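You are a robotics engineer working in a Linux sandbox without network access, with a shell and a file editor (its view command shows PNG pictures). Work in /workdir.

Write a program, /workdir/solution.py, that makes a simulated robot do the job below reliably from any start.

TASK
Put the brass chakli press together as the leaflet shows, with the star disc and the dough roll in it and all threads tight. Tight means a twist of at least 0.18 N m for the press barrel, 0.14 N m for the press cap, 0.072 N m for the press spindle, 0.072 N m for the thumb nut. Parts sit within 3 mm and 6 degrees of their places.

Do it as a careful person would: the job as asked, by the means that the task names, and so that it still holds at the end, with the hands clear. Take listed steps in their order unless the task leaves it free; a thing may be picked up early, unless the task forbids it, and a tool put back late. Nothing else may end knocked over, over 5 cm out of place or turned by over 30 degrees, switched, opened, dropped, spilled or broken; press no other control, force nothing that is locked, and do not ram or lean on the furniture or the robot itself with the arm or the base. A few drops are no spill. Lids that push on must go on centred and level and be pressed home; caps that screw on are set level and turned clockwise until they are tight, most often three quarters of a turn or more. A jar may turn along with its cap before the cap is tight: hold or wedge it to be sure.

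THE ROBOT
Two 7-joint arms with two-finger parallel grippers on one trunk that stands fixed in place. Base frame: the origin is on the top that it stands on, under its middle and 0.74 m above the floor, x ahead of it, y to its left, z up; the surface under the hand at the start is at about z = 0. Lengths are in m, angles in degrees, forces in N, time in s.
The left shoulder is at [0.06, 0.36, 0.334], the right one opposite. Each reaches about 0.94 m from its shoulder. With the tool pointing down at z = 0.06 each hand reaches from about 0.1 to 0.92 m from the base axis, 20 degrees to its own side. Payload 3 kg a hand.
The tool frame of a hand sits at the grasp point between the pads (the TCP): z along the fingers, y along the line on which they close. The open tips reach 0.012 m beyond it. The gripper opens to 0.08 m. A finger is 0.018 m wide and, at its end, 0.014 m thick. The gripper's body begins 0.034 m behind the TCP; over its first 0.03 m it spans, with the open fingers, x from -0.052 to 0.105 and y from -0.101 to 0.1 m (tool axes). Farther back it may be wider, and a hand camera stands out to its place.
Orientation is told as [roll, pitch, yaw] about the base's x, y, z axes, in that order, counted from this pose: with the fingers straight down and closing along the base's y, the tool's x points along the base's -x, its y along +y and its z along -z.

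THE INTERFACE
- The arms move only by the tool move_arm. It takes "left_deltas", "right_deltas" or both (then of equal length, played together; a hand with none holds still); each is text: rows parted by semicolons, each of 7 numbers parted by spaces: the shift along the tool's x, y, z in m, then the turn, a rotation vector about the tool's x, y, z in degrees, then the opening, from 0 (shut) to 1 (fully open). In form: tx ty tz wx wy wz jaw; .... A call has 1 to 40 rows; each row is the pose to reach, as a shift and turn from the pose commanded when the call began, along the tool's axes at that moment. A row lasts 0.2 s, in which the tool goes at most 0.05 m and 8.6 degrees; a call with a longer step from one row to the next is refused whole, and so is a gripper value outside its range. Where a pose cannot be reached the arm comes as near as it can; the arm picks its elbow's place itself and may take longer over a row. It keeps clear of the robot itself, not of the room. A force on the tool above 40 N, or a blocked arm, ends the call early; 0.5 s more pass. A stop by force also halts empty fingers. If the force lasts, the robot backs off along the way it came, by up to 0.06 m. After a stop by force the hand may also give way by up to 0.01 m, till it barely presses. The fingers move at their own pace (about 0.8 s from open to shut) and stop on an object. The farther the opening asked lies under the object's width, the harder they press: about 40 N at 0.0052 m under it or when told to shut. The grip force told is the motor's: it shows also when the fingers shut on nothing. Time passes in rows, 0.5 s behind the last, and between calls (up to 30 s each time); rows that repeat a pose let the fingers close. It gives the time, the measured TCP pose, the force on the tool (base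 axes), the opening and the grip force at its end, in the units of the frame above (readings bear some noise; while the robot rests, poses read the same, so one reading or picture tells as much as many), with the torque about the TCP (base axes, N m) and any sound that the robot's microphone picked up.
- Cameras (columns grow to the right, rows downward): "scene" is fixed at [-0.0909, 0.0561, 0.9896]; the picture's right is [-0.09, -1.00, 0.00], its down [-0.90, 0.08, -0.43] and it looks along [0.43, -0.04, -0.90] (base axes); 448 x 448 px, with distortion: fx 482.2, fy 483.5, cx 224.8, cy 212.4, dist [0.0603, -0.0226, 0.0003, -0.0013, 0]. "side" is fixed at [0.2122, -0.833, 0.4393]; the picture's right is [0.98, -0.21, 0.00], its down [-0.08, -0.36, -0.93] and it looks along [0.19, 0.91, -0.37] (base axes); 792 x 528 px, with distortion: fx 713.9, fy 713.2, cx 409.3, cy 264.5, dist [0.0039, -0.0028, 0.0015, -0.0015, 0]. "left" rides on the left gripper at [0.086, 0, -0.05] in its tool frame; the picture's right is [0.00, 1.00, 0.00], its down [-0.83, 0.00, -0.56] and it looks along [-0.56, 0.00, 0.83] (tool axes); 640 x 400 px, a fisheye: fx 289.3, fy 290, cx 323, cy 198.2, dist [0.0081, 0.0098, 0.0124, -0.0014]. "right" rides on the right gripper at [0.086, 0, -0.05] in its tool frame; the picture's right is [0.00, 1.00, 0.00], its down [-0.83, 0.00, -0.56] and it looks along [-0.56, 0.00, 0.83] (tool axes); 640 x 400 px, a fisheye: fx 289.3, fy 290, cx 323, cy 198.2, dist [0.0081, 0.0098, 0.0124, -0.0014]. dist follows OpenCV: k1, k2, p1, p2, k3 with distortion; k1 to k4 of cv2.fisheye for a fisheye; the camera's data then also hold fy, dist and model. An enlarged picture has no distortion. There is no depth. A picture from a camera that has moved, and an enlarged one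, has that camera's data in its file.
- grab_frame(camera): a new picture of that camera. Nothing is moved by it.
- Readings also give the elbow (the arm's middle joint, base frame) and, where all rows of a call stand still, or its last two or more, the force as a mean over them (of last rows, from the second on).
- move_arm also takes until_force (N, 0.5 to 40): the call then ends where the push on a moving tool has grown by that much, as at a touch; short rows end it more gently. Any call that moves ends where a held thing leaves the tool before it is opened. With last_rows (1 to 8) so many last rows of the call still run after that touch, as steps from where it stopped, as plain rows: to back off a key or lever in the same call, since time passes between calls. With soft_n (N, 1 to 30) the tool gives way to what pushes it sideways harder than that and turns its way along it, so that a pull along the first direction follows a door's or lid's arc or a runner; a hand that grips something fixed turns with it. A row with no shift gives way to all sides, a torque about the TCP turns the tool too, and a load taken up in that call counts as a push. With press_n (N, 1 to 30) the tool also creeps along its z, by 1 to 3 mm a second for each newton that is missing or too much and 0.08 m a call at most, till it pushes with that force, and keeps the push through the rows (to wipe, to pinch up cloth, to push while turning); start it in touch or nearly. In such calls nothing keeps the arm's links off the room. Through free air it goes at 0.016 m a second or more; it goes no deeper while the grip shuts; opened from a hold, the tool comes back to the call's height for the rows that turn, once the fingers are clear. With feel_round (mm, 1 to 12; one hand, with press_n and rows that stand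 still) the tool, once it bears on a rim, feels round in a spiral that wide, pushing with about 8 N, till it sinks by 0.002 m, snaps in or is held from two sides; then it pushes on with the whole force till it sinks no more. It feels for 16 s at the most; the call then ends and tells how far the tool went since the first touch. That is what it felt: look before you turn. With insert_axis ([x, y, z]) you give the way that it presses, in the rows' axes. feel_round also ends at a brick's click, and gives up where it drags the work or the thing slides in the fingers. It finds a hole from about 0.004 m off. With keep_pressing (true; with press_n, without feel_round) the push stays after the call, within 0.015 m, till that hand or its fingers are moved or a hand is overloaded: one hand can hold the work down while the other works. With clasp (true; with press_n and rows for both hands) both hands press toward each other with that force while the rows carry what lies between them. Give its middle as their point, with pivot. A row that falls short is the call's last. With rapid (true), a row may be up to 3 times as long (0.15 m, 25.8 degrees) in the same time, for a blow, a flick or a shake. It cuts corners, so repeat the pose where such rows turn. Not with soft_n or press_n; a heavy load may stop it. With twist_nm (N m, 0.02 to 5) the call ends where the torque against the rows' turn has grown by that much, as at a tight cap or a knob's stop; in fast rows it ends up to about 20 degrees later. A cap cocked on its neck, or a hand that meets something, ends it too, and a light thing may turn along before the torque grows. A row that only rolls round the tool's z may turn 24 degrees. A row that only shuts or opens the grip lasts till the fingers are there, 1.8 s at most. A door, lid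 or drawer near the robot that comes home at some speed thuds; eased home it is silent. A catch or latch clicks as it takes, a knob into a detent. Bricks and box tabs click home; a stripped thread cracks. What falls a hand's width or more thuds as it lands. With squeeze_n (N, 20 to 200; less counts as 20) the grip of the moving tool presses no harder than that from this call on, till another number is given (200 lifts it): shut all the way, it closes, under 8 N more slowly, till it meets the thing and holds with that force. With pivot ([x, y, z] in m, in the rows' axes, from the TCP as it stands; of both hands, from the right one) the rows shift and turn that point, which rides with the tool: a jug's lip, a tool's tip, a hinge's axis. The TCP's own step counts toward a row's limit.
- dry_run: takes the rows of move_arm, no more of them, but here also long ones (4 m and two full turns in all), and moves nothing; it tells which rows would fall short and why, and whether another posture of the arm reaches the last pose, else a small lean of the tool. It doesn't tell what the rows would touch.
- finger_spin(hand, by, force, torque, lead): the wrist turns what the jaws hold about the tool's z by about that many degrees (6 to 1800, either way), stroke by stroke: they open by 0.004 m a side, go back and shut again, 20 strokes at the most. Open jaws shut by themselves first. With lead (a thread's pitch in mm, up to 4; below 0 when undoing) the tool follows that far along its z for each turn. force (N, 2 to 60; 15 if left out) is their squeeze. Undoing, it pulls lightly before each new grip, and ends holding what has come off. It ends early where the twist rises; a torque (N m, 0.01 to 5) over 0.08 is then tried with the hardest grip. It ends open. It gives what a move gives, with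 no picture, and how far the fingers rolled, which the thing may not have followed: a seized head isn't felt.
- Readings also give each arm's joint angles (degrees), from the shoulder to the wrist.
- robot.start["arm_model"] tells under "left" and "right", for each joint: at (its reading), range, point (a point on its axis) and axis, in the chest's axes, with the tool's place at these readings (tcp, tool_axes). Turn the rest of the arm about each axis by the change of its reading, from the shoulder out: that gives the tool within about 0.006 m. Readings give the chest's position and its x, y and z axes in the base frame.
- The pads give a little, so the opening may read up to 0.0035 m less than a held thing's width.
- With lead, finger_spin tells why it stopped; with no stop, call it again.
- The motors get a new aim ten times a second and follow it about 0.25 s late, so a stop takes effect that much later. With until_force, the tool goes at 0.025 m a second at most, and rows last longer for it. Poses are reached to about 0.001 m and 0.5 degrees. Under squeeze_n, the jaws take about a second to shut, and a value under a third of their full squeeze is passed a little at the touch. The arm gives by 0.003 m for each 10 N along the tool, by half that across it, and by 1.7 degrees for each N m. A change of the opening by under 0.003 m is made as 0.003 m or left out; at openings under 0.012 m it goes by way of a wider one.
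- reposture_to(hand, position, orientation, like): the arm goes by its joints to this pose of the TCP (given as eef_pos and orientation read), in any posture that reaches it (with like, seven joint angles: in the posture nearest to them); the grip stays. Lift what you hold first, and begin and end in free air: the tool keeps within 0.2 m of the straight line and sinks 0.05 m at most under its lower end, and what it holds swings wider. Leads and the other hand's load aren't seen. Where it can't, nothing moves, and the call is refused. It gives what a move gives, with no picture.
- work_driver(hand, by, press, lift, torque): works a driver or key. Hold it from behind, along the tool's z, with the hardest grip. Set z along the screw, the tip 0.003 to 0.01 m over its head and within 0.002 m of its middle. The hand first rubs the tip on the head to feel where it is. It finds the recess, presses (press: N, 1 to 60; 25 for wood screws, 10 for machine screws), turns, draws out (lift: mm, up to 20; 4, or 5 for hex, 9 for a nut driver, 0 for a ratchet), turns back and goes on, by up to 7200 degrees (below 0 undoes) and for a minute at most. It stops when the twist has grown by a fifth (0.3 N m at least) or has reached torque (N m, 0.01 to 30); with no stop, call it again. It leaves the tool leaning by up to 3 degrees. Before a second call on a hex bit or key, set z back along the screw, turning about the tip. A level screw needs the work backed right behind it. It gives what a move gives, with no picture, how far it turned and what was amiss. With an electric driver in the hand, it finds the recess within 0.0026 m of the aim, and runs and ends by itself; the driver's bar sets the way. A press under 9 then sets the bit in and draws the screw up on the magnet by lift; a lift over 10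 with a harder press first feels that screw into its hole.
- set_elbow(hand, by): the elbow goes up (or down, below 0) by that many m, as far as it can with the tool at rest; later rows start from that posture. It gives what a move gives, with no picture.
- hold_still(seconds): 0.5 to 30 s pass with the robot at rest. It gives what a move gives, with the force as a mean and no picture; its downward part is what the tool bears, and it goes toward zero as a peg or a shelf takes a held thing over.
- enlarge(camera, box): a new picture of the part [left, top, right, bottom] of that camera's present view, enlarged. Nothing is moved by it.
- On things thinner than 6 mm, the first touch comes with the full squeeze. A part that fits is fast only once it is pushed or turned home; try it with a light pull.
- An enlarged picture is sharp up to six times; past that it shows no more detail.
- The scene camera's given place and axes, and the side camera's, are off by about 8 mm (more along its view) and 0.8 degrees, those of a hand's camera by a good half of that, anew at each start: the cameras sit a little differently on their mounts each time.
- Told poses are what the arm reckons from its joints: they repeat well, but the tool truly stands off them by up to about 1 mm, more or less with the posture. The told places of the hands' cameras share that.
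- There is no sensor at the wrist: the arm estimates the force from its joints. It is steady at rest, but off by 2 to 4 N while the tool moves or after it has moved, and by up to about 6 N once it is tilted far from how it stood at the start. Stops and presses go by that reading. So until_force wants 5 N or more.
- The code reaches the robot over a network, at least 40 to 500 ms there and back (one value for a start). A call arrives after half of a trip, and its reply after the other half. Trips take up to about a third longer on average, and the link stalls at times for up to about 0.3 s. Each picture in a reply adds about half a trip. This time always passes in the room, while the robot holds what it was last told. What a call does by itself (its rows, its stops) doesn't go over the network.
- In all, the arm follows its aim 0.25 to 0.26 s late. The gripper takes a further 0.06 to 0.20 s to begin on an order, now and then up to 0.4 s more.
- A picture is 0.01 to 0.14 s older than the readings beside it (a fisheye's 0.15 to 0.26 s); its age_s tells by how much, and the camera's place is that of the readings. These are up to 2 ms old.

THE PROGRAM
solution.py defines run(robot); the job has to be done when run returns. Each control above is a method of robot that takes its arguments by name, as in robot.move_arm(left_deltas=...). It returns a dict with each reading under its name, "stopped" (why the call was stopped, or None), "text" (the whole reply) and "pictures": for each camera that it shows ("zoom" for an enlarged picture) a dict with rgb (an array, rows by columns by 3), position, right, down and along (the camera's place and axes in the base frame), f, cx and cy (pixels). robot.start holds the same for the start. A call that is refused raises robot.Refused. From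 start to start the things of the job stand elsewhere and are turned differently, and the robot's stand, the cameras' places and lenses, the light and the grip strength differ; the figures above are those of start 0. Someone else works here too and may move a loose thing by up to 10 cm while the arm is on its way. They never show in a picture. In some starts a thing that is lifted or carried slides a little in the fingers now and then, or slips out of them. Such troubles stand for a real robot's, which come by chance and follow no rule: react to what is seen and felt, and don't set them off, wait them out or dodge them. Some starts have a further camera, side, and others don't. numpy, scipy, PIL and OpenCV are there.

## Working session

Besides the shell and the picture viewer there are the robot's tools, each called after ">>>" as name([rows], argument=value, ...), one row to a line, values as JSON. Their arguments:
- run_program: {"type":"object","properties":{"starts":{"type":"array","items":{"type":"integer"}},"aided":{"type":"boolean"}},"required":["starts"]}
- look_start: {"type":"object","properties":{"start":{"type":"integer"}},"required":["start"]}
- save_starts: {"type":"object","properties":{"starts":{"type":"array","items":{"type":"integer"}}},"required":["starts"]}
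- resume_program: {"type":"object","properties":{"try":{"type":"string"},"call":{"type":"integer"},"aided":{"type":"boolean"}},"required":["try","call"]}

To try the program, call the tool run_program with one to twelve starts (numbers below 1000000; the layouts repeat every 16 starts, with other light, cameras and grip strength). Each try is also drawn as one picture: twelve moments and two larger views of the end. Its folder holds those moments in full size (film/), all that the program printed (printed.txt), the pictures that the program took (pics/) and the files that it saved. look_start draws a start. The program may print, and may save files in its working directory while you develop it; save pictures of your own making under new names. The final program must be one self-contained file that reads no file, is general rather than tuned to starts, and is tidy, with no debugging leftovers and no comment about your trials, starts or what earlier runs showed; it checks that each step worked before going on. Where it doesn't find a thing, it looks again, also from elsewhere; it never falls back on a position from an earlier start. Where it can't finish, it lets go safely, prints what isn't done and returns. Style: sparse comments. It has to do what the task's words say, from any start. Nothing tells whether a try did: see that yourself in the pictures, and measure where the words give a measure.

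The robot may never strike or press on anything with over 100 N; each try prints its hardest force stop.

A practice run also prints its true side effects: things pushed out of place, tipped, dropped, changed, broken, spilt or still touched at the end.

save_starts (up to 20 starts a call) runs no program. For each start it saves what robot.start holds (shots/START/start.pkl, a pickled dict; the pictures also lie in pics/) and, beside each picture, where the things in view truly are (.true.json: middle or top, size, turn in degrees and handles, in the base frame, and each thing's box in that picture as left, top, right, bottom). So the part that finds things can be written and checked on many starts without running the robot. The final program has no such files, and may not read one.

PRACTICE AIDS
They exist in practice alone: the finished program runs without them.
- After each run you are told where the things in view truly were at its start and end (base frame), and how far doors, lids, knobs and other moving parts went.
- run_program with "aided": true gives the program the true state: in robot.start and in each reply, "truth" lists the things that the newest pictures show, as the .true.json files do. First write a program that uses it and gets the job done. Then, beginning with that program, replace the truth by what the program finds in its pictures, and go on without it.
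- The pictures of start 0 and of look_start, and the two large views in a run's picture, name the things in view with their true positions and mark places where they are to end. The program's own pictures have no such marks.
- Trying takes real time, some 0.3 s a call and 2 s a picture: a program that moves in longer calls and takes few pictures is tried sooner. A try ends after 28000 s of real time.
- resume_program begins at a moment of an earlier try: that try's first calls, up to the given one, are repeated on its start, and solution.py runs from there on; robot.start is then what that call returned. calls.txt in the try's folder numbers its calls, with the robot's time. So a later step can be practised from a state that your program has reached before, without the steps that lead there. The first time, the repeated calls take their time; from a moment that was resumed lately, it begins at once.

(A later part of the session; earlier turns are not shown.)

```bash
cd /workdir && wc -l src/*.py && cat src/e_vision.py
```

```text
    99 src/a_geom.py
   107 src/b_arm.py
   216 src/c_hand.py
   136 src/d_shapes.py
   276 src/e_vision.py
   186 src/f_find.py
   211 src/g_motion.py
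   256 src/h_grips.py
   314 src/i_job.py
   360 src/j_build.py
  2161 total


# ---------------------------------------------------------------- seeing

def ramp(x, low, high):
    return np.clip((x - low) / (high - low), 0, 1)


def hues(rgb):
    """Yellowness, which wood and white share and brass exceeds, and depth of colour."""
    red, green, blue = np.moveaxis(np.log(cv2.GaussianBlur(rgb.astype(np.float32), (0, 0), 0.7) + 5), -1, 0)
    return 2 * green - red - blue, red - blue


def learn_colours(hand, views):
    upper = np.vstack([v.rgb[:len(v.rgb) * 3 // 5] for v in views])
    yellow, deep = (h[upper.max(axis=2) > 35] for h in hues(upper))
    bright = upper.min(axis=2)[upper.max(axis=2) > 35]
    white = np.median(deep[bright > np.percentile(bright, 93)])
    hand.colours = np.median(yellow), white, np.percentile(deep[deep > white + 0.3], 70)


def likeness(view, tint):
    """For each pixel, how much it looks like brass, dough, the crank's knob or a white board."""
    if not view.maps:
        plain, white, wood = view.hand.colours
        yellow, deep = hues(view.rgb)
        yellow, light = yellow - plain, view.rgb[..., :2].min(axis=2)
        glare = light > np.clip(1.3 * np.percentile(light, 95), 205, 247)
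        brass = np.maximum(ramp(yellow, 0.12, 0.4), ramp(deep - wood, 0.3, 0.6) * ramp(yellow, -0.45, -0.3))
        brass[glare] = np.maximum(brass[glare], 0.6)
        knob = ramp(-cv2.GaussianBlur(yellow, (0, 0), 1.2), 0.1, 0.22) * ramp(deep - white, 0.25, 0.45)
        glow = view.rgb[..., 1] - view.rgb[..., 2].astype(np.float32)
        pale = ramp(deep - white, 0.36, 0.14) * (1 - brass)
        maps = {"lit": ramp(glow, 0, np.median(glow[brass > 0.9]) + 1 if brass.max() > 0.9 else 80),
                "brass": brass, "dough": ramp(yellow, 0.08, 0.3), "knob": knob, "white": pale,
                "bare": np.maximum(pale, brass)}
        view.maps.update({key: np.uint8(255 * value) for key, value in maps.items()})
    return view.maps[tint]


def sample(picture, pixels):
    flat = np.clip(pixels, -1e4, 1e4).astype(np.float32).reshape(-1, 2)
    padded = np.zeros((-(-len(flat) // 256) * 256 + 256, 2), np.float32)
    padded[:len(flat)] = flat
    values = cv2.remap(picture, padded.reshape(-1, 256, 2), None, cv2.INTER_LINEAR, borderMode=cv2.BORDER_REPLICATE)
    return values.reshape(len(padded), -1)[:len(flat)].reshape(pixels.shape[:-1] + picture.shape[2:]) / np.float32(255)


def hand_boxes(gap):
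    """The fingers and the palm, as boxes (low corner, high corner) in the tool's frame."""
    boxes = [((-0.034, -0.103, -0.11), (0.034, 0.103, -0.0335))]
    for x, y, z in (((0.0098, (-0.001, 0.0145), (-0.009, 0.0125))), (0.0105, (0.002, 0.021), (-0.02, -0.005)),
                    (0.0115, (0.0, 0.028), (-0.036, -0.018))):
        boxes += [((-x, gap / 2 + y[0], z[0]), (x, gap / 2 + y[1], z[1])),
                  ((-x, -gap / 2 - y[1], z[0]), (x, -gap / 2 - y[0], z[1]))]
    return np.array(boxes)


def pierces(eye, points, boxes):
    rays = points - eye
    slowness = 1 / np.where(np.abs(rays) < 1e-9, 1e-9, rays)
    hit = np.zeros(len(points), bool)
    for low, high in boxes:
        a, b = (low - eye) * slowness, (high - eye) * slowness
        enter, leave = np.minimum(a, b).max(axis=1), np.maximum(a, b).min(axis=1)
        hit |= (enter < leave) & (leave > 0) & (enter < 1)
    return hit


def hidden(view, points):
    """Which points the robot itself hides from a view."""
    eye = view.camera[:3, 3]
    to_tool = inverse(view.tool)
    hit = pierces(apply(to_tool, eye), apply(to_tool, points), hand_boxes(view.gap))
    length = norm(points - eye)
    rays = (points - eye) / length[:, None]
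    centres, radii = view.shades[:, :3] - eye, view.shades[:, 3]
    ahead = (centres @ view.camera[:3, 2] > 0) & (norm(centres) > radii)
    for centre, radius in zip(centres[ahead], radii[ahead]):
        along = rays @ centre
        hit |= (along > 0) & (along < length) & (centre @ centre - along ** 2 < radius ** 2)
    return hit


def hull(points, view, camera):
    pixels = view.project(points, camera)
    order = cv2.convexHull(pixels.astype(np.float32), returnPoints=False)[:, 0]
    order = np.append(order, order[0])
    sides = np.diff(pixels[order], axis=0)
    return points[order], pixels[order][:-1], unit(sides[:, ::-1] * (1, -1)), norm(sides)


def outside(pixels, corners, normals):
    return (pixels @ normals.T - np.sum(corners * normals, axis=1)).max(axis=1)


def masks(view, shape):
    """The silhouettes of the other known things, against which no edge can be told."""
    pieces = [apply(t.where, piece) for t in view.others if t.shape not in shape.members for piece in t.shape.pieces]
    return [hull(piece, view, view.camera)[1:3] for piece in pieces
            if np.all((piece - view.camera[:3, 3]) @ view.camera[:3, 2] > 0.01)
            and view.inside(view.project(piece), -len(view.rgb) // 4).any()]


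def outline(shape, where, view, camera, count, covers=()):
    """Points on the visible silhouette of a shape, their pixels and outward normals."""
    solids = [hull(apply(where, piece), view, camera) for piece in shape.pieces]
    bores = [hull(apply(where, loop), view, camera) for loop in shape.bore]
    spacing = max(sum(h[3].sum() for h in solids) / count, 1.0)
    found = []
    for group, sign in ((solids, 1), (bores, -1)):
        for own in group[:shape.bright]:
            corners, _, normals, lengths = own
            ends = np.cumsum(lengths)
            along = np.arange(min(spacing, ends[-1]) / 2, ends[-1], spacing)
            k = np.searchsorted(ends, along)
            points = corners[k + 1] + ((ends[k] - along) / lengths[k])[:, None] * (corners[k] - corners[k + 1])
            pixels = view.project(points, camera)
            keep = view.inside(pixels, 4)
            for other in group:
                if other is not own:
                    keep &= sign * outside(pixels + 0.3 * sign * normals[k], *other[1:3]) > 0
            found.append(np.hstack([points, pixels, sign * normals[k]])[keep])
    found = np.vstack(found)
    for cover in covers:
        found = found[outside(found[:, 3:5], *cover) > 2]
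    found = found[~hidden(view, found[:, :3]) & ((found[:, :3] - camera[:3, 3]) @ camera[:3, 2] > 0.02)]
    return found[:, :3], found[:, 3:5], found[:, 5:]


def find_edges(view, tint, pixels, normals, reach):
    """Along each normal: how far out the thing's edge lies, in pixels, and how clear it is."""
    stride = max(reach / 10, 0.7)
    width = 3
    offsets = stride * np.arange(-np.ceil(reach / stride) - width + 0.5, np.ceil(reach / stride) + width)
    profile = sample(likeness(view, tint), pixels[:, None] + offsets[:, None] * normals[:, None])
    total = np.pad(np.cumsum(profile, axis=1), ((0, 0), (1, 0)))
    drop = (2 * total[:, width:-width] - total[:, :-2 * width] - total[:, 2 * width:]) / width
    places = offsets[width - 1:-width] + stride / 2
    best = np.argmax(drop * np.exp(-0.4 * (places / reach) ** 2), axis=1)
    rows = np.arange(len(pixels))
    edge, clarity = places[best], ramp(drop[rows, best], 0.15, 0.55)
    if stride < 1.5:
        fine = np.arange(-4, 4.1, 0.5)
        colours = sample(view.rgb, pixels[:, None] + (edge[:, None] + fine)[..., None] * normals[:, None])
        slope = norm(colours[:, 3:] - colours[:, :-3])
        middles = (fine[3:] + fine[:-3]) / 2
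        peak = np.argmax(slope * np.exp(-0.5 * (middles / 1.8) ** 2), axis=1)
        near = np.abs(middles - middles[peak][:, None]) < 1.1
        weight = near * np.maximum(slope - 0.5 * slope[rows, peak][:, None], 0) + 1e-9
        edge = edge + weight @ middles / weight.sum(axis=1)
        clarity = clarity * (0.25 + 0.75 * ramp(slope[rows, peak], 0.015, 0.06))
    return edge, clarity


def fit(thing, views, reaches, slack=(0.03, 30.0), wobble=0.3 * MM, count=120, calibrate=False):
    """Moves a thing till its outline meets the edges in all views.

    slack tells how far it may shift (m) and turn (degrees), in all or for each of the base's axes;
    wobble how far each camera may stand off its told place. With calibrate, the mount moves too.
    """
    shape, where = thing.shape, thing.where
    covers = [masks(view, shape) for view in views]
    sigma = np.concatenate([np.broadcast_to(slack[0], 3), np.radians(np.broadcast_to(slack[1], 3)),
                            np.full(3, 0.008), np.full(3, 0.015), np.full(3 * len(views), wobble)])
    if not calibrate:
        sigma[6:12] = 1e-8
    moved = np.zeros(len(sigma))
    support = seen = 0.0
    for reach in reaches:
        middle = apply(where, shape.middle)
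        rows, misses, weights, scales, allowed = [], [], [], [], []
        for k, view in enumerate(views):
            camera = pose(moved[12 + 3 * k:15 + 3 * k]) @ view.camera
            scale = view.f / norm(middle - camera[:3, 3])
            points, pixels, normals = outline(shape, where, view, camera, count, covers[k])
            if len(points) < 5:
                continue
            span = max(reach * scale, 2.5)
            miss, clarity = find_edges(view, shape.tint, pixels, normals, span)
            local = apply(inverse(camera), points)
            pull = view.f / local[:, 2:] * np.column_stack([normals, -np.sum(normals * local[:, :2], 1) / local[:, 2]])
            world = pull @ camera[:3, :3].T
            row = np.zeros((len(points), len(sigma)))
            push = -world @ camera[:3, :3]
            row[:, :12] = np.hstack([world, np.cross(points - middle, world),
                                     push, np.cross(local, push)])
            row[:, 12 + 3 * k:15 + 3 * k] = -world
            rows.append(row), misses.append(miss), weights.append(clarity)
            scales.append(np.full(len(points), max(0.3 * span, 0.8)))
            allowed.append(np.full(len(points), max(0.5 * span, 0.6 * MM * scale, 1.3)))
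        if not rows:
            return Thing(shape, where, 0.0)
        rows, misses, weights, scales = (np.concatenate(part) for part in (rows, misses, weights, scales))
        rows, step = rows * sigma, np.zeros(len(sigma))
        for tightness in (2.0, 1.0, 0.7):
            agree = 1 / (1 + ((misses - rows @ step) / (tightness * scales)) ** 2) ** 2
            weighted = rows.T * (weights * agree * 40 / count / scales ** 2)
            step = np.linalg.solve(weighted @ rows + np.eye(len(sigma)), weighted @ misses - moved / sigma)
        support = np.sum((weights > 0.2) * (np.abs(misses - rows @ step) < np.concatenate(allowed)))
        seen = len(misses)
        step *= sigma
        moved += step
        where = pose(middle) @ twist(step[:6]) @ pose(-middle) @ where
        if calibrate:
            views[0].hand.mount = views[0].hand.mount @ twist(step[6:12])
    return Thing(shape, where, support / max(seen, 0.3 * count))


COARSE = np.array([9, 7, 5, 4, 3, 2, 1.5]) * MM
FINE = np.array([4, 3, 2, 1.4, 1, 0.7, 0.5, 0.4]) * MM


def open_centre(disc, views):
    """How much of a disc's middle is cut out."""
    a = np.linspace(0, 2 * np.pi, 16, endpoint=False)
    spots = apply(disc.where, [(r * np.cos(b), r * np.sin(b), DISC.height / 2) for r in (2 * MM, 4 * MM) for b in a])
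    values = [sample(likeness(v, "brass"), v.project(spots)).mean() for v in views
              if v.inside(v.project(spots)).all() and not hidden(v, spots).any()]
    return 1 - np.median(values) if values else 0.0


def bead_lead(barrel, views):
    """By how many times the shading is rougher at the barrel's upper end, where the bead belongs."""
    roughness = np.full(2, 0.003)
    for view in views:
        eye = apply(inverse(barrel.where), view.camera[:3, 3])
        around = np.arctan2(eye[1], eye[0]) + np.radians(np.arange(-50, 51, 4))[:, None]
        band = np.arange(10.5, 21, 0.5)
        for end, heights in enumerate((band, 90 - band)):
            spots = np.stack(np.broadcast_arrays(25 * np.cos(around), 25 * np.sin(around), heights), axis=-1) * MM
            shade = sample(cv2.GaussianBlur(view.rgb, (0, 0), 1), view.project(apply(barrel.where, spots)))
            shade = cv2.blur(np.log(shade.sum(axis=-1) + 0.05), (1, 5))
            roughness[end] += np.median(np.abs(shade[:, 4:] - 2 * shade[:, 2:-2] + shade[:, :-4]).mean(axis=1))
    return roughness[1] / roughness[0]


def contrast(view, starts, ends):
    """How clearly the picture changes across each of some straight edges."""
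    a, b = view.project(starts), view.project(ends)
    along = a[..., None, :] + np.linspace(0.1, 0.9, 12)[:, None] * (b - a)[..., None, :]
    width = max(1.5, 0.25 * MM * view.f / norm(np.mean(starts.reshape(-1, 3), axis=0) - view.camera[:3, 3]))
    across = width * unit((b - a)[..., ::-1] * (1, -1))[..., None, :]
    near, far = (np.log(sample(view.rgb, along + side * across) + 0.03) for side in (-1, 1))
    return np.sqrt(norm((near - far).mean(axis=-2)))


def rim_height(views, mouth, radius, heights):
    """The height at which a round edge shows best down the barrel, and by how much it stands out there."""
    offsets = np.vstack([np.zeros(3), ring_of(6, 0.8 * MM), ring_of(8, 1.5 * MM)])
    rims = np.array([ring_of(16, radius, z) for z in heights])[:, None] + offsets[:, None] + mouth * (1, 1, 0)
    score = 0
    for view in views:
        eye = view.camera[:3, 3]
        crossing = eye + (rims - eye) * (mouth[2] - eye[2]) / (rims[..., 2:] - eye[2])
        shown = norm(crossing - mouth) < BORE - 1 * MM
        shown &= np.roll(shown, 1, axis=2)
        edges = contrast(view, rims, np.roll(rims, 1, axis=2))
        score = score + np.sum(edges * shown, axis=2) / np.maximum(shown.sum(axis=2), 5)
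    score = score.max(axis=1) / len(views)
    return heights[score.argmax()], score.max() - np.median(score)


def find_star(views, centre):
    """The middle of the star's hole near the ring's centre, or None."""
    across = np.arange(-12, 12.1, 0.5)
    spots = centre + MM * np.stack(np.meshgrid(across, across, np.arange(2.0, 18.0, 0.5)), axis=-1).reshape(-1, 3)
    score = 0
    for view in views:
        brass, size = likeness(view, "brass"), view.f * MM / norm(centre - view.camera[:3, 3])
        wide, narrow = (sample(cv2.GaussianBlur(brass, (0, 0), s * size), view.project(spots)) for s in (7, 3.5))
        score = score + (wide - narrow) / len(views)
    best = spots[score.argmax()]
    around = np.mean([sample(likeness(v, "brass"), v.project(best + ring_of(24, 0.013))) for v in views])
    return best if score.max() > 0.15 and around > 0.6 else None
```

```bash
cd /workdir && cat src/i_job.py && cat dev/insp.py && cat /tmp/n2.py
```

```text
# ---------------------------------------------------------------- knowing the table

LOOSE = (DISC, BARREL, DOUGH, PISTON, CAP, SPINDLE, CRANK, NUT)
SURVEY_EYES = ((0.33, 0.42, 0.44), (0.5, 0.22, 0.44), (0.3, 0.02, 0.44))
ON_TABLE = ((0.02, 0.02, 0.0003), 0.05)
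CLOSING_IN = np.r_[COARSE, FINE[3:]]


def spot_ring(views, low, high):
    """The likeliest place of the empty ring in each view, with a score."""
    found = []
    for view in views:
        plan = Plan([view], low, high, 3 * MM)
        found += plan.peaks([plan.match(RING, np.eye(4), [0.007], "brass", 0.006)], [np.eye(4)], 1, 0.03)
    return found


def variants(thing):
    """Other ways in which a part could lie and look much the same from afar."""
    shape, foot = thing.shape, thing.points[:, 2].min()
    if shape in (NUT, CRANK):
        rests = [(rest, yaw) for rest in shape.rests()
                 for yaw in ([0] if shape.turned and abs(rest[2, 2]) > 0.99 else range(0, 360, 60 if shape.turned else 180))]
        base = shift(*thing.middle[:2], foot) @ turn(EZ, heading(thing.where))
        return [thing] + [Thing(shape, base @ turn(EZ, yaw) @ rest) for rest, yaw in rests]
    return [thing]


def best_fit(fits):
    return max(fits, key=lambda t: t.quality)


class Scout:
    """Finds the things on the table and keeps track of them."""

    def __init__(self, robot):
        readings = dict(robot.start)
        self.hands = [Hand(robot, name, readings) for name in HANDS]
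        self.hands[0].other, self.hands[1].other = self.hands[::-1]
        self.room = Room(self.hands)
        self.busy = self.hands[0]

    def clear_the_view(self):
        for hand in self.hands:
            hand.opening = FULL_GAP
            hand.move(shift(z=max(0.0, 0.38 - hand.tool[2, 3])) @ hand.tool, pace=0.04)
        for hand in sorted(self.hands, key=lambda h: -h.side * h.tool[1, 3]):
            self.room.drive(hand, PARKED)

    def survey(self, hand, wide=None):
        """Views of one side of the table, from other places after each setback."""
        room, views, target = self.room, [], (0.3, hand.side * 0.22, 0)
        for x, y, z in SURVEY_EYES:
            eye = np.array((x, hand.side * y, z)) + 0.04 * room.whim(3) - 0.04 * room.whim(3)
            room.travel(hand, room.vantage(hand, [eye], target))
            hand.rest()
            views.append(hand.look(target, 0.25))
            if wide is not None:
                wide.append(hand.look(target, 1.0))
        return views

    def calibrate(self, hand, far):
        """Learns how the camera sits on the hand from views of the ring."""
        seen = spot_ring(far, (0.1, -0.3), (0.46, 0.36))
        if not seen:
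            raise Trouble("the ring is not in sight")
        place, views = max(seen, key=lambda s: s[0])[1][:3, 3], []
        for offset in ((0.03, hand.side * 0.07, 0.24), (0, 0, 0.125)):
            postures, cost = self.room.postures(hand, [[pointing_down(place + offset, -hand.side * 90)]])
            if not np.isfinite(cost[0]):
                raise Trouble(f"the {hand.name} hand cannot get over the ring")
            for roll in (-90, 0, 90)[::1 if not views else -1]:
                self.room.travel(hand, np.append(postures[0, 0, :6], hand.arm.easy[6] + roll))
                hand.rest()
                views.append(hand.look(place + (0, 0, 0.007), 0.05))
            seen = [where[:3, 3] for score, where in spot_ring(views, place[:2] - 0.06, place[:2] + 0.06) if score > 0.6]
            if len(seen) < len(views):
                raise Trouble("the ring is not where it was")
            place = np.mean(seen, axis=0)
        hand.mount = np.eye(4)
        ring = fit(Thing(RING, pose(place)), views, np.r_[12 * MM, COARSE], ON_TABLE, 0.15 * MM, calibrate=True)
        ring = fit(Thing(RING_FACE, ring.where), views, FINE[2:], ON_TABLE, 0.15 * MM, calibrate=True)
        if ring.quality < 0.55:
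            raise Trouble("the views of the ring do not agree")
        return Thing(RING, shift(*ring.where[:2, 3]), ring.quality)

    def take_stock(self, views, shapes):
        room = self.room
        plan = Plan(views, (0.07, -0.5), (0.56, 0.56), 2.5 * MM)
        plan.explain([room.leaflet, *room.press])
        found, chosen, wanted = [], [], [*shapes, DISC, DISC]
        for sought in (LOOSE[:-2], [CRANK], [NUT], LOOSE):
            for shape in sought:
                if wanted.count(shape) > sum(t.shape is shape and t.quality > 0.6 for t in chosen):
                    found += candidates(plan, shape, room.boards)
            chosen = choose(found, wanted, room.press)
            plan.explain([t for t in chosen if t.quality > 0.6])
            for view in views:
                view.others = [t for t in chosen if t.quality > 0.6]
        discs = sorted((t for t in chosen if t.shape is DISC), key=lambda t: -open_centre(t, views))
        for k, disc in enumerate(discs):
            if k or DISC not in shapes or open_centre(disc, views) < 0.4:
                disc.shape = SPARE
        room.things = [tidy_frame(t) for t in chosen]

    def get_to_know(self):
        room, near, wide = self.room, [], []
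        self.clear_the_view()
        for hand in self.hands:
            views = self.survey(hand, wide)
            learn_colours(hand, views)
            room.press = [self.calibrate(hand, views)]
            near += views
            self.busy = hand
        room.leaflet, room.boards = find_furniture(wide)
        self.take_stock(near, LOOSE)
        for thing in room.things:
            foot = shift(*thing.where[:2, 3], BOARD.height)
            if thing.shape in (DISC, SPARE) and thing.where[2, 3] > 0.017:
                room.stands.append(Thing(PEDESTAL, foot))
            if thing.shape is SPINDLE and lean(thing.where) < 10:
                room.stands.append(Thing(HOLDER, foot))

    def known(self, shape):
        for thing in self.room.things:
            if thing.shape is shape:
                return thing
        raise Trouble(f"the {shape.name} has not been found")

    def forget(self, shape):
        self.room.things = [t for t in self.room.things if t.shape is not shape]

    def note(self, thing):
        self.forget(thing.shape)
        self.room.things.append(tidy_frame(thing))
        return self.room.things[-1]

    def views_from(self, hand, postures, points, margin):
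        self.busy, views = hand, []
        for posture in postures:
            self.room.travel(hand, posture)
            hand.rest()
            views.append(self.room.look(hand, points(), margin))
        return views

    def close_views(self, hand, thing, margin=0.022, height=0.07):
        room = self.room
        poses = [pointing_down((*thing.middle[:2], thing.top + rise), yaw)
                 for rise in (height, height + 0.05) for yaw in range(0, 360, 40)]
        postures = room.circle(hand, poses, 100)
        if postures is None:
            eyes = thing.middle + np.vstack([ring_of(8, 0.1, 0.17), ring_of(8, 0.12, 0.26)])
            first = room.vantage(hand, eyes, thing.middle)
            taken = (hand.arm.forward(first)[0] @ LENS)[:3, 3]
            postures = first, room.vantage(hand, eyes[norm((eyes - taken)[:, :2]) > 0.1], thing.middle)
        return self.views_from(hand, postures, lambda: thing.points[::5], margin)

    def inspect(self, hand, thing):
        """Measures a part from near by, with the hand that is to take it."""
        views = self.close_views(hand, thing)
        best = best_fit(judge(fit(t, views, CLOSING_IN, (0.01, 20)), views) for t in variants(thing))
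        if best.quality < 0.3:
            raise Trouble(f"the {thing.shape.name} is not where it was")
        if best.shape is BARREL and bead_lead(best, views) < 1:
            best = flipped(best)
        if best.shape is not SPINDLE and lean(best.where) < 6:
            flat = judge(fit(level(best), views, FINE[1:], (0.002, (0.02, 0.02, 5))), views)
            best = flat if flat.quality > best.quality - 0.1 else best
        return self.note(best), views

    def press_top(self):
        """What is built so far, as one thing whose origin is the ring's."""
        ring, *rest = self.room.press
        outer = [t for t in self.room.press if t.shape not in (DISC, DOUGH, PISTON)]
        if len(outer) == 1:
            return Thing(FULL_RING if rest else RING, ring.where.copy())
        shape = stack([(t.shape, t.where[2, 3] - ring.where[2, 3]) for t in outer])
        return Thing(shape, pose(ring.where[:3, 3]) @ turn(EZ, heading(rest[-1].where)))

    def place_press(self, where):
        base = self.room.press[0].where[2, 3]
        for part in self.room.press:
            part.where = where @ shift(z=part.where[2, 3] - base)

    def locate_press(self, views, places=(), wobble=0.15 * MM):
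        """Fits the press where it was last seen and at some other places."""
        press, slack = self.press_top(), ((0.01, 0.01, 0.001), (0.05, 0.05, 10))
        fits = [fit(Thing(press.shape, place), views, CLOSING_IN, slack, wobble) for place in (press.where, *places)]
        seen = max(fits, key=lambda t: t.quality + 0.1 * (t is fits[0]))
        if not press.shape.turned:
            seen = best_fit(fit(seen.spun(yaw), views, COARSE[2:5], slack, wobble) for yaw in range(0, 360, 12))
            seen = fit(seen, views, FINE, slack, wobble)
        if seen.quality < 0.3:
            raise Trouble("the press is not where it was")
        base = ground(self.room.boards, seen.where[:3, 3])
        self.place_press(shift(*seen.where[:2, 3], base) @ turn(EZ, heading(seen.where)))
        return seen

    def search_press(self, views):
        press = self.press_top()
        plan = Plan(views, press.where[:2, 3] - 0.16, press.where[:2, 3] + 0.16, 2.5 * MM)
        heights = [z for z in (0.011, 0.03, 0.06, 0.09) if z < press.shape.height]
        peaks = plan.peaks([plan.match(press.shape, np.eye(4), heights, "brass", 0.006)], [np.eye(4)], 4, 0.03)
        places = [shift(z=ground(self.room.boards, where[:3, 3])) @ where for _, where in peaks]
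        self.locate_press(views, places, 0.7 * MM)


# ---------------------------------------------------------------- taking things

LOAD_SLACK = {CRANK: ((0.0007, 0.001, 0.004), (0.7, 1.0, 2.0)), DOUGH: ((0.0005, 0.0005, 0.002), 0.01)}


class Porter(Scout):
    """Picks parts up, and stands those upright that lie otherwise."""

    def plan_pick(self, thing, hands):
        """A working grip if the part stands fit for one, else a plan to move it."""
        hands = {hand: 0.5 * (hand is not self.busy) for hand in hands}
        pick = working_pick(self.room, thing, hands)
        return (thing, pick, None, None) if pick else plan_move(self.room, thing, hands)

    def likely_hand(self, thing):
        if thing.shape is not NUT:
            with contextlib.suppress(Trouble):
                return self.plan_pick(thing, self.hands)[1].hand
        workers = self.room.workers()
        return min(self.hands, key=lambda h: abs(norm((thing.middle - h.arm.shoulder)[:2]) - 0.55) + workers.get(h, 3) / 20)

    def pick_up(self, thing, pick, views):
        room, hand, shape = self.room, pick.hand, thing.shape
        hand.jaws(pick.opening)
        room.travel(hand, pick.postures[0])
        self.busy = hand
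        hand.rest()
        view = room.look(hand, thing.points[::5], 0.012)
        again = fit(thing, [view], FINE, (0.002, 1))
        if again.quality < 0.3 or norm(again.middle - thing.middle) > 0.003:
            raise Trouble(f"the {shape.name} is not where it was")
        tilt = 0.02 if lean(thing.where) < 0.3 else 2
        thing = fit(thing, [view, *views[-2:]], FINE[2:], (0.002, (tilt, tilt, 2)))
        if shape is DISC and pick.grip.back == SKIM:
            hand.creep(thing.where @ pick.grip.where @ shift(z=5 * MM), 5.0)
        elif hand.creep(thing.where @ pick.grip.where):
            raise Trouble(f"the hand met something on its way to the {shape.name}")
        (hand.hug if shape is DOUGH else hand.grasp)(pick.grip.width)
        hand.pick, hand.load = pick, thing.moved(inverse(hand.tool))
        hand.load.where[1, 3] -= apply(hand.load.where, pick.grip.where[:3, 3])[1]
        self.forget(shape)
        hand.move(shift(z=0.012) @ hand.tool, pace=0.006)
        hand.move(shift(z=0.058) @ hand.tool, pace=0.015)

    def measure_load(self, hand, views):
        """Finds how the load sits in the fingers, in which it may have slid down."""
        load, views = hand.load, [v.from_tool() for v in views]
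        slack = LOAD_SLACK.get(load.shape, ((0.004, 0.001, 0.004), (0.7, 5.0, 0.7)))
        squeeze = np.diag([1, hand.gap / hand.pick.grip.width if load.shape is DOUGH else 1, 1, 1])
        down, fits = hand.tool[2, :3] * (-1, 0, -1), []
        for slide in np.array([0, 4, 8, 12]) * MM:
            seen = fit(load.moved(pose(slide * down) @ squeeze), views, np.r_[COARSE[2:4], FINE[1:]], slack, 0.05 * MM)
            fits.append(replace(seen, quality=seen.quality - 8 * slide))
        seen = best_fit(fits)
        if seen.quality < 0.25:
            if hand.read("grip_force") < 0.4:
                hand.load = None
            raise Trouble(f"the {load.shape.name} is not in the hand as it was")
        hand.load = load.moved(pose(seen.middle - load.middle)) if load.shape is DOUGH else seen

    def let_down(self, hand, tool):
        hand.creep(shift(z=0.6 * MM) @ tool, 6.0)
        thing = hand.held
        hand.release(0.014)
        hand.step(shift(z=-APPROACH), pace=0.015)
        self.note(settled(self.room, thing))

    def set_down(self, hand, place, postures):
        self.room.travel(hand, postures[0])
        hand.rest()
        self.measure_load(hand, [self.room.look(hand, hand.held.points[::5], 0.012)])
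        self.let_down(hand, place @ inverse(hand.load.where))

    def put_away(self, hand):
        """Sets the load down on a free spot, or else lowers it where it is."""
        held, pick = hand.held, replace(hand.pick, postures=[hand.joints])
        if pick.rest is None:
            pick.grip = replace(pick.grip, where=inverse(hand.load.where))
            pick.rest = grounded(held.shape, level(held).where)
        for _, place, postures in plan_set_down(self.room, pick, held)[:2]:
            try:
                self.room.travel(hand, postures[0])
            except Trouble:
                if hand.load is None:
                    raise
            else:
                return self.let_down(hand, place @ inverse(hand.load.where))
        self.let_down(hand, shift(z=-airborne(self.room.boards, hand.held)) @ hand.tool)

    def fetch(self, shape):
        """Ends with the part lifted in a working grip."""
        for _ in range(5):
            hand = self.likely_hand(self.known(shape))
            hand.jaws(FULL_GAP)
            thing, views = self.inspect(hand, self.known(shape))
            thing, pick, place, postures = self.plan_pick(thing, self.hands)
            if pick.hand is not hand:
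                pick.hand.jaws(FULL_GAP)
                thing, views = self.inspect(pick.hand, thing)
                thing, pick, place, postures = self.plan_pick(thing, [pick.hand])
            self.pick_up(thing, pick, views)
            if place is None:
                return
            self.set_down(pick.hand, place, postures)
        raise Trouble(f"the {shape.name} will not stand upright")
exec(open('/workdir/dev/off.py').read())
import re, os
def cases(name, since=30):
    """(run, view numbers, logged result) for every inspect of a part"""
    out = []
    for f in sorted(glob.glob('/workdir/runs/*/log.txt')):
        run = f.split('/')[-2]
        if int(run[:3]) < since: continue
        cur = None
        for l in open(f):
            if l.startswith('>> inspect') and name in l: cur = []
            elif cur is not None:
                m = re.match(r'\s+#\d+ view (\d+)', l)
                if m: cur.append(int(m[1]))
                if l.startswith('<< inspect'):
                    m = re.search(r'foot \[([^]]*)\] lean (\S+) axis \[([^]]*)\].* q (\S+)', l)
                    if len(cur) == 2: out.append((run, cur, m and (np.array(m[1].split(), float)/1000, float(m[2]), np.array(m[3].split(), float), float(m[4]))))
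                    cur = None
    return out
if __name__ == '__main__':
    print([round(lean(r)) for r in NUT.rests()])
    for run, nums, res in cases('thumb nut'):
        V, H = load(run, nums, mounts=True)
        if not V[1].truth: continue
        t = tr(V[1], 'thumb nut')
        print(run, nums, t['centre'], 'tilt', t['tilt'], 'yaw', t['yaw'], '| seen', res and (res[1], res[3]), '' if res and abs(res[1]-t['tilt']) < 6 else 'BAD')
exec(open('/workdir/dev/insp.py').read().split("if __name__")[0])
def face_edges(nut, views):
    out=[]
    for view in views:
        eye=apply(inverse(nut.where), view.camera[:3,3])
        facing=unit(eye)[2]
        circles=[(8.9,17)] if facing>0 else [(8,0),(4.2,0)]
        if abs(facing)<0.25: continue
        offs=np.vstack([np.zeros(3), ring_of(6,0.4*MM), ring_of(8,0.8*MM)])
        vals=[]
        for r,z in circles:
            rim=apply(nut.where, ring_of(16,r*MM,z*MM)+offs[:,None])
            c=contrast(view,rim,np.roll(rim,1,axis=1))
            vals.append(c)
        c=np.concatenate(vals,axis=1)
        out.append(np.sort(c,axis=1)[:,:c.shape[1]//2].mean(axis=1).max())
    return out
seen=set()
for run,nums,res in cases('thumb nut'):
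    V,H=load(run,nums,mounts=True)
    if not V[1].truth or res is None: continue
    t=tr(V[1],'thumb nut'); key=(run,tuple(t['centre']))
    if key in seen and abs(res[1]-t['tilt'])<6: continue
    seen.add(key)
    ground_z=0.008 if t['centre'][2]>0.014 else 0.0
    base=shift(t['centre'][0]+0.002,t['centre'][1]-0.001,ground_z); row=[]
    t0=time.time()
    for rest in NUT.rests():
        fits=[judge(fit(Thing(NUT,base@turn(EZ,y)@rest),V,CLOSING_IN[2:],((0.01,0.01,0.001),(0.05,0.05,20))),V) for y in ([0] if abs(rest[2,2])>0.99 else range(0,360,60))]
        sc=[(f.quality,face_edges(f,V)) for f in fits]
        q,e=max(sc,key=lambda s:s[0]+np.mean(s[1] or [0.3]))
        row.append('%s%.2f/%s'%('*' if abs(lean(rest)-t['tilt'])<5 else ' ',q,','.join('%.2f'%x for x in e).ljust(9)))
    print(run[:3],nums[0],' '.join(row),'%.1fs'%(time.time()-t0))
```

```bash
cd /workdir && cat src/j_build.py
```

```text
# ---------------------------------------------------------------- building the press

@dataclass
class Step:
    """One picture of the leaflet.

    seat and entry are the heights of the part's foot over the ring's, at home and where it first bears;
    a part with no entry falls into place. push presses a thread while it runs and, at most, while it is
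    tightened; on a smooth part the fingers bear only some share of their squeeze as a push.
    """
    shape: Shape
    seat: float
    entry: float = 0.0
    pitch: float = 0.0
    push: tuple = ()
    share: float = np.inf


STEPS = (
    Step(DISC, 3 * MM),
    Step(BARREL, 5 * MM, 9 * MM, 2 * MM, (13, 23), 0.52),
    Step(DOUGH, 5 * MM),
    Step(PISTON, 54.6 * MM),
    Step(CAP, 85 * MM, 89 * MM, 2 * MM, (12, 29)),
    Step(SPINDLE, 88 * MM, 108 * MM, 5 * MM, (8, 18)),
    Step(CRANK, 170 * MM, 182 * MM),
    Step(NUT, 182.6 * MM, 188.6 * MM, 1 * MM, (6, 15), 0.46),
)
STROKE = 240
NEARLY_HOME = 50
TIPS = 12.7 * MM
ATTEMPTS = 12
STILL = np.eye(4)


def clockwise(degrees):
    """Rows that wait for a push to build up and then roll the tool."""
    return [STILL] * 2 + [turn(EZ, a) for a in np.linspace(0, degrees, int(np.ceil(degrees / 20)) + 1)[1:]]


class Builder(Porter):
    """Puts the parts together."""

    def axis(self, height=0.0):
        return self.room.press[0].where[:3, 3] + (0, 0, height)

    def foot(self, thing):
        return thing.where[2, 3] - self.axis()[2]

    def holding(self, hand, height, yaw):
        """The tool pose that holds the load upright on the axis of the press."""
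        local = inverse(hand.load.where)
        return pose(self.axis(height)) @ turn(EZ, yaw - heading(local @ pose(axes=TOOL_DOWN))) @ local

    def lower(self, hand, height, force=6.0):
        return hand.creep(self.holding(hand, height, hand.yaw), force)

    def work_points(self, hand):
        press = self.press_top()
        return np.vstack([press.points[press.points[:, 2] > press.top - 0.04], hand.held.points])[::5]

    def aim(self, hand):
        """Brings the load over the press and measures both."""
        load = hand.load
        depth = load.points[:, 2].max() - LENS[2, 3]
        radius = norm(load.shape.points[:, :2][load.shape.points[:, 2] < 0.02]).max() if load.shape.turned else 0.012
        rise = np.clip(depth * ((LENS[0, 3] + 0.033) / (LENS[0, 3] - radius) - 1), 0.04, 0.11)
        height = self.press_top().shape.height + rise
        postures = self.room.circle(hand, [self.holding(hand, height, yaw) for yaw in range(0, 360, 20)], 120)
        if postures is None:
            raise Trouble(f"the {hand.name} hand cannot get over the press")
        views = self.views_from(hand, postures, lambda: self.work_points(hand), 0.012)
        self.measure_load(hand, views)
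        self.locate_press(views)

    def wind_for(self, hand, low, windings):
        """Rolls the wrist to the first of some windings at which the hand has room at a low pose."""
        tools = [low @ turn(EZ, winding - hand.winding) for winding in windings]
        near = self.room.tool_clearance(tools, hand.opening + 0.012, skip=[t.shape for t in self.room.press])
        if near.max() < 0.002:
            raise Trouble("there is no room for the hand over the press")
        self.room.travel(hand, hand.wound(windings[np.argmax(np.minimum(near, 0.01))]))

    def come_down(self, hand, step):
        """Lowers the load to just over the press, and looks whether both are still as they were."""
        press = self.press_top()
        windings = [-115] if step.entry else sorted(range(-120, 121, 15), key=lambda w: abs(w - hand.winding))
        height = press.shape.height + 5 * MM
        self.wind_for(hand, self.holding(hand, step.entry or height, hand.yaw), windings)
        if self.lower(hand, height + 3 * MM, 8.0):
            raise Trouble(f"the {step.shape.name} met something over the press")
        hand.rest()
        view = self.room.look(hand, np.vstack([press.points[::5], hand.held.points[::5]]), 0.008)
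        seen = fit(press, [view], FINE, (0.002, 0.05))
        if seen.quality < 0.25 or norm(seen.middle - press.middle) > 0.003:
            raise Trouble("the press is not where it was")
        self.measure_load(hand, [view])
        self.lower(hand, height - 2 * MM)

    def drop_in(self, hand, step):
        """Lets the part go with the fingertips just over the rim."""
        height = self.press_top().shape.height + TIPS + 1 * MM - hand.load.where[2, 3]
        if self.lower(hand, height, 5.0):
            if self.foot(hand.held) > height + 4 * MM:
                raise Trouble(f"the {step.shape.name} does not go in")
            hand.step(shift(z=-1.5 * MM))
        hand.release(0.008)

    def set_on(self, hand, step):
        """Sets the part on the start of its thread, feeling round for it if it lands on the rim."""
        limit = step.entry + 2.2 * MM
        self.lower(hand, step.entry - 4 * MM)
        if self.foot(hand.held) > limit:
            hand.rest()
            self.measure_load(hand, [self.room.look(hand, hand.held.points[::5], 0.008)])
        if self.foot(hand.held) > limit:
            hand.rows([STILL] * 3, press_n=8, feel_round=3)
        if self.foot(hand.held) > limit:
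            raise Trouble(f"the {step.shape.name} does not find its thread")

    def slip_on(self, hand, step):
        """Turns the crank under a light push till it finds the square, then rocks it home."""
        self.lower(hand, step.entry - 5 * MM, 5.0)
        for _ in range(9):
            if self.foot(hand.held) < step.entry - 3 * MM:
                break
            hand.strain([turn(EZ, a) for a in np.arange(0, 21, 2.5)], 5)
        else:
            raise Trouble("the crank does not find the square")
        for _ in range(5):
            before = self.foot(hand.held)
            hand.strain([turn(EZ, a) for a in (0, -1.5, -3, -4, -3, -1.5, 0, 1, 0, -1, -1)], 9)
            if self.foot(hand.held) > before - 0.4 * MM:
                break
        hand.release(0.012)

    def start_thread(self, hand, step):
        """The first stroke goes round the axis of the press, wherever the part sits in the fingers."""
        axis, tool, hand.load = pose(self.axis()), hand.tool, None
        arc = [inverse(tool) @ axis @ turn(EZ, -a) @ inverse(axis) @ tool for a in range(8, STROKE + 1, 8)]
        hand.strain([STILL] * 2 + arc, step.push[0])
        hand.release(0.012)

    def wind_back(self, hand):
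        hand.roll(-STROKE / 2 - hand.winding, 22.0)

    def recentre(self, place):
        self.place_press(shift(*place[:2], self.axis()[2]) @ turn(EZ, heading(self.room.press[0].where)))

    @contextlib.contextmanager
    def fresh_hold(self, hand, step, rise):
        """Holds the part for one stroke, so much higher than it is held when it is home."""
        grip = WORKING_GRIPS[step.shape][0]
        self.wind_back(hand)
        hand.move(pointing_down(self.axis(step.seat + rise + grip.where[2, 3]), hand.yaw), pace=0.01)
        hand.grasp(grip.width)
        yield
        self.recentre(hand.tool[:3, 3])
        hand.release(0.012)

    def feel_twist(self, hand, push):
        """One stroke in short steps, cut short by a slide or a jolt; gives the twists that the wrist feels."""
        twists, lowest = [], hand.tool[2, 3] - 4 * MM
        with contextlib.suppress(Trouble):
            while len(twists) < STROKE // 30 and hand.tool[2, 3] > lowest:
                hand.strain(clockwise(30), push) if push else hand.roll(30, 15.0)
                twists.append(-hand.roll_torque)
        return twists

    def tighten(self, hand, step):
        """Turns on under a hard push till the wrist feels clearly more than its own friction.

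        The push holds the ring on the table. Once the thread is home the whole press slips round, at about
        0.01 N m for each newton: well over the twist asked for, and too little to strip anything.
        The cap's twist goes through the barrel's thread as well.
        """
        self.wind_back(hand)
        hand.idle_twists += self.feel_twist(hand, 0)
        twists = []
        for _ in range(10):
            with self.fresh_hold(hand, step, 0.0):
                push = float(np.clip(step.share * hand.read("grip_force"), *step.push))
                twists += self.feel_twist(hand, push)
            if len(twists) >= 16 and np.mean(twists[-16:]) > np.mean(hand.idle_twists) + 0.0035 * push:
                return
        raise Trouble(f"the {step.shape.name} does not get tight")

    def screw(self, hand, step, left):
        """Screws home a part that stands on its thread with about so many degrees left."""
        while left > NEARLY_HOME + 20:
            degrees = min(STROKE, left - NEARLY_HOME)
            with self.fresh_hold(hand, step, step.pitch * left / 360):
                hand.strain(clockwise(degrees), step.push[0])
            left -= degrees
        if step.shape is SPINDLE:
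            # It has to meet the piston without a push, or it sinks into the dough and lifts the cap.
            with self.fresh_hold(hand, step, step.pitch * left / 360):
                hand.roll(STROKE / 2)
                hand.strain(clockwise(STROKE / 2), 2)
        self.tighten(hand, step)

    def centre_disc(self, hand):
        """Nudges a disc that lies on the ring's rim into the ring, from all sides."""
        for windings in ((-105, 75, -90, 90), (-15, 0, 15), (-60, 120), (30, 45)):
            low = pointing_down(self.axis(RING.height + TIPS), hand.yaw)
            hand.jaws(FULL_GAP)
            self.wind_for(hand, low, windings)
            hand.creep(pointing_down(low[:3, 3], hand.yaw), 5.0)
            hand.jaws(0.049)
            hand.jaws(FULL_GAP)
            hand.step(shift(z=-0.08))

    def examine(self, hand, step):
        """Looks at the press from above; gives the part if it stands square on it, at whatever height."""
        shape, press = step.shape, self.press_top()
        part = self.note(Thing(shape, pose(self.axis(step.seat))))
        whole = Thing(stack([(press.shape, 0), (shape, step.seat)]), pose(self.axis()))
        views = self.close_views(hand, whole, 0.012 if shape.turned else 0.04)
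        self.forget(shape)
        if shape is DISC:
            star = find_star(views, self.axis())
            return None if star is None else Thing(DISC, pose(star - (0, 0, DISC.height / 2)))
        if shape in (DOUGH, PISTON):
            heights = part.top + np.arange(-12, 12.1, 0.5) * MM
            rim, clarity = rim_height(views, self.axis(press.shape.height), 0.0195 if shape is DOUGH else 0.0065, heights)
            return Thing(shape, shift(z=rim - part.top) @ part.where, clarity) if clarity > 0.22 else None
        starts = [part.moved(shift(z=z)).spun(a) for z in np.arange(0, step.entry - step.seat + 1 * MM, 4 * MM)
                  for a in range(0, 360, 360 if shape.turned else 20)]
        part = best_fit(fit(t, views, CLOSING_IN[2:], (0.003, (0.05, 0.05, 10)), 0.15 * MM) for t in starts)
        return part if part.quality > 0.35 and norm((part.where[:3, 3] - self.axis())[:2]) < 0.005 else None

    def put_on(self, step):
        """Fetches the part and works it into the press."""
        if self.busy.load is None:
            self.fetch(step.shape)
        hand = self.busy
        self.aim(hand)
        self.come_down(hand, step)
        if step.pitch:
            self.set_on(hand, step)
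            self.start_thread(hand, step)
            self.screw(hand, step, 360 * (step.entry - step.seat) / step.pitch - STROKE)
        elif step.entry:
            self.slip_on(hand, step)
        else:
            self.drop_in(hand, step)

    def lift_off(self, hand):
        """Raises the load a little. If the press comes along, the load has caught its thread and is left there."""
        press, low = self.press_top(), hand.tool
        hand.move(shift(z=8 * MM) @ low, pace=0.004)
        hand.rest()
        view = self.room.look(hand, press.points[::5], 0.015)
        stayed, came = (fit(press.moved(shift(z=z)), [view], FINE[2:], (0.001, 1)).quality for z in (0, 7 * MM))
        if came > stayed:
            hand.creep(low)
            hand.load = None

    def back_off(self, hand):
        """Draws the hand back from whatever it is at; it keeps only what it carries."""
        if hand.load is not None and self.press_top().distance(hand.held.points).min() < 2 * MM:
            self.lift_off(hand)
        if hand.load is None:
            hand.release(0.012)
        if hand.tool[2, 3] < 0.26:
            way = shift(z=0.06) @ hand.tool if hand.load else hand.tool @ shift(z=-0.06)
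            hand.move(way, pace=0.015)

    def at_home(self, step, part):
        leeway = 6 if step.shape is DOUGH else 1.3 if step.pitch else 2.2
        return part is not None and abs(self.foot(part) - step.seat) < leeway * MM

    def go_on_with(self, step):
        """Looks whether the part is on the press already, and finishes it there if it can."""
        hand = self.busy
        part = self.examine(hand, step)
        if part is not None and step.shape is DISC and not self.at_home(step, part):
            self.centre_disc(hand)
            return True
        if part is not None and step.pitch and self.foot(part) < step.entry + 1.5 * MM:
            grip = WORKING_GRIPS[step.shape][0]
            self.recentre(part.where[:3, 3])
            low = pointing_down(self.axis(self.foot(part) + grip.where[2, 3]), hand.yaw)
            hand.jaws(grip.width + 0.012)
            self.wind_for(hand, low, [-115])
            if hand.creep(pointing_down(low[:3, 3], hand.yaw)):
                raise Trouble(f"the hand met something on its way to the {step.shape.name}")
            self.screw(hand, step, 360 * max(0.0, self.foot(part) - step.seat) / step.pitch)
            return True
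        if part is not None and step.entry and not self.at_home(step, part):
            self.note(part)
        return self.at_home(step, part)

    def recover(self, step):
        """Finds out afresh where things are; tells whether the part is now thought to be in place."""
        room, hand = self.room, self.busy
        self.back_off(hand)
        if hand.load is not None and hand.pick.rest is None and room.setbacks % 2:
            self.search_press(self.close_views(hand, self.press_top(), 0.12, 0.14))
            return False
        if hand.load is not None:
            self.put_away(hand)
        elif norm(hand.tool[:2, 3] - self.axis()[:2]) < 0.05 and self.go_on_with(step):
            return True
        views = self.survey(hand) + self.survey(hand.other)
        self.search_press(views)
        self.take_stock(views, LOOSE[LOOSE.index(step.shape):])
        return not any(t.shape is step.shape for t in room.things) and self.go_on_with(step)

    def complete(self, step):
        """Does one step of the leaflet, and makes sure of it."""
        room = self.room
        for room.setbacks in range(ATTEMPTS):
            try:
                if not (room.setbacks and self.recover(step)):
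                    self.put_on(step)
                self.back_off(self.busy)
                part = self.examine(self.busy, step)
                if not self.at_home(step, part):
                    raise Trouble(f"the {step.shape.name} is not in its place")
                room.press.append(Thing(step.shape, pose(self.axis(step.seat))))
                self.place_press(pose(self.axis()) @ turn(EZ, heading(part.where)))
                return
            except Trouble as trouble:
                print(f"Setback: {trouble}.")
        raise Trouble(f"the {step.shape.name} could not be fitted")

    def begin(self):
        for self.room.setbacks in range(ATTEMPTS):
            try:
                return self.get_to_know()
            except Trouble as trouble:
                print(f"Setback: {trouble}.")
        raise Trouble("the parts could not be found")

    def finish(self):
        """Puts down whatever is still held and takes both hands away."""
        for act in (self.back_off, self.put_away):
            for hand in self.hands:
                with contextlib.suppress(Trouble):
                    if hand.load is not None or act == self.back_off:
                        act(hand)
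        for hand in (self.busy, self.busy.other):
            with contextlib.suppress(Trouble):
                self.room.drive(hand, PARKED)


def run(robot):
    builder, done = Builder(robot), 0
    try:
        builder.begin()
        for step in STEPS:
            builder.complete(step)
            done += 1
        print("The press is together and its threads are tight.")
    except Trouble as trouble:
        print(f"Stopped, as {trouble}. Not done: {', '.join(step.shape.name for step in STEPS[done:])}.")
    builder.finish()
```

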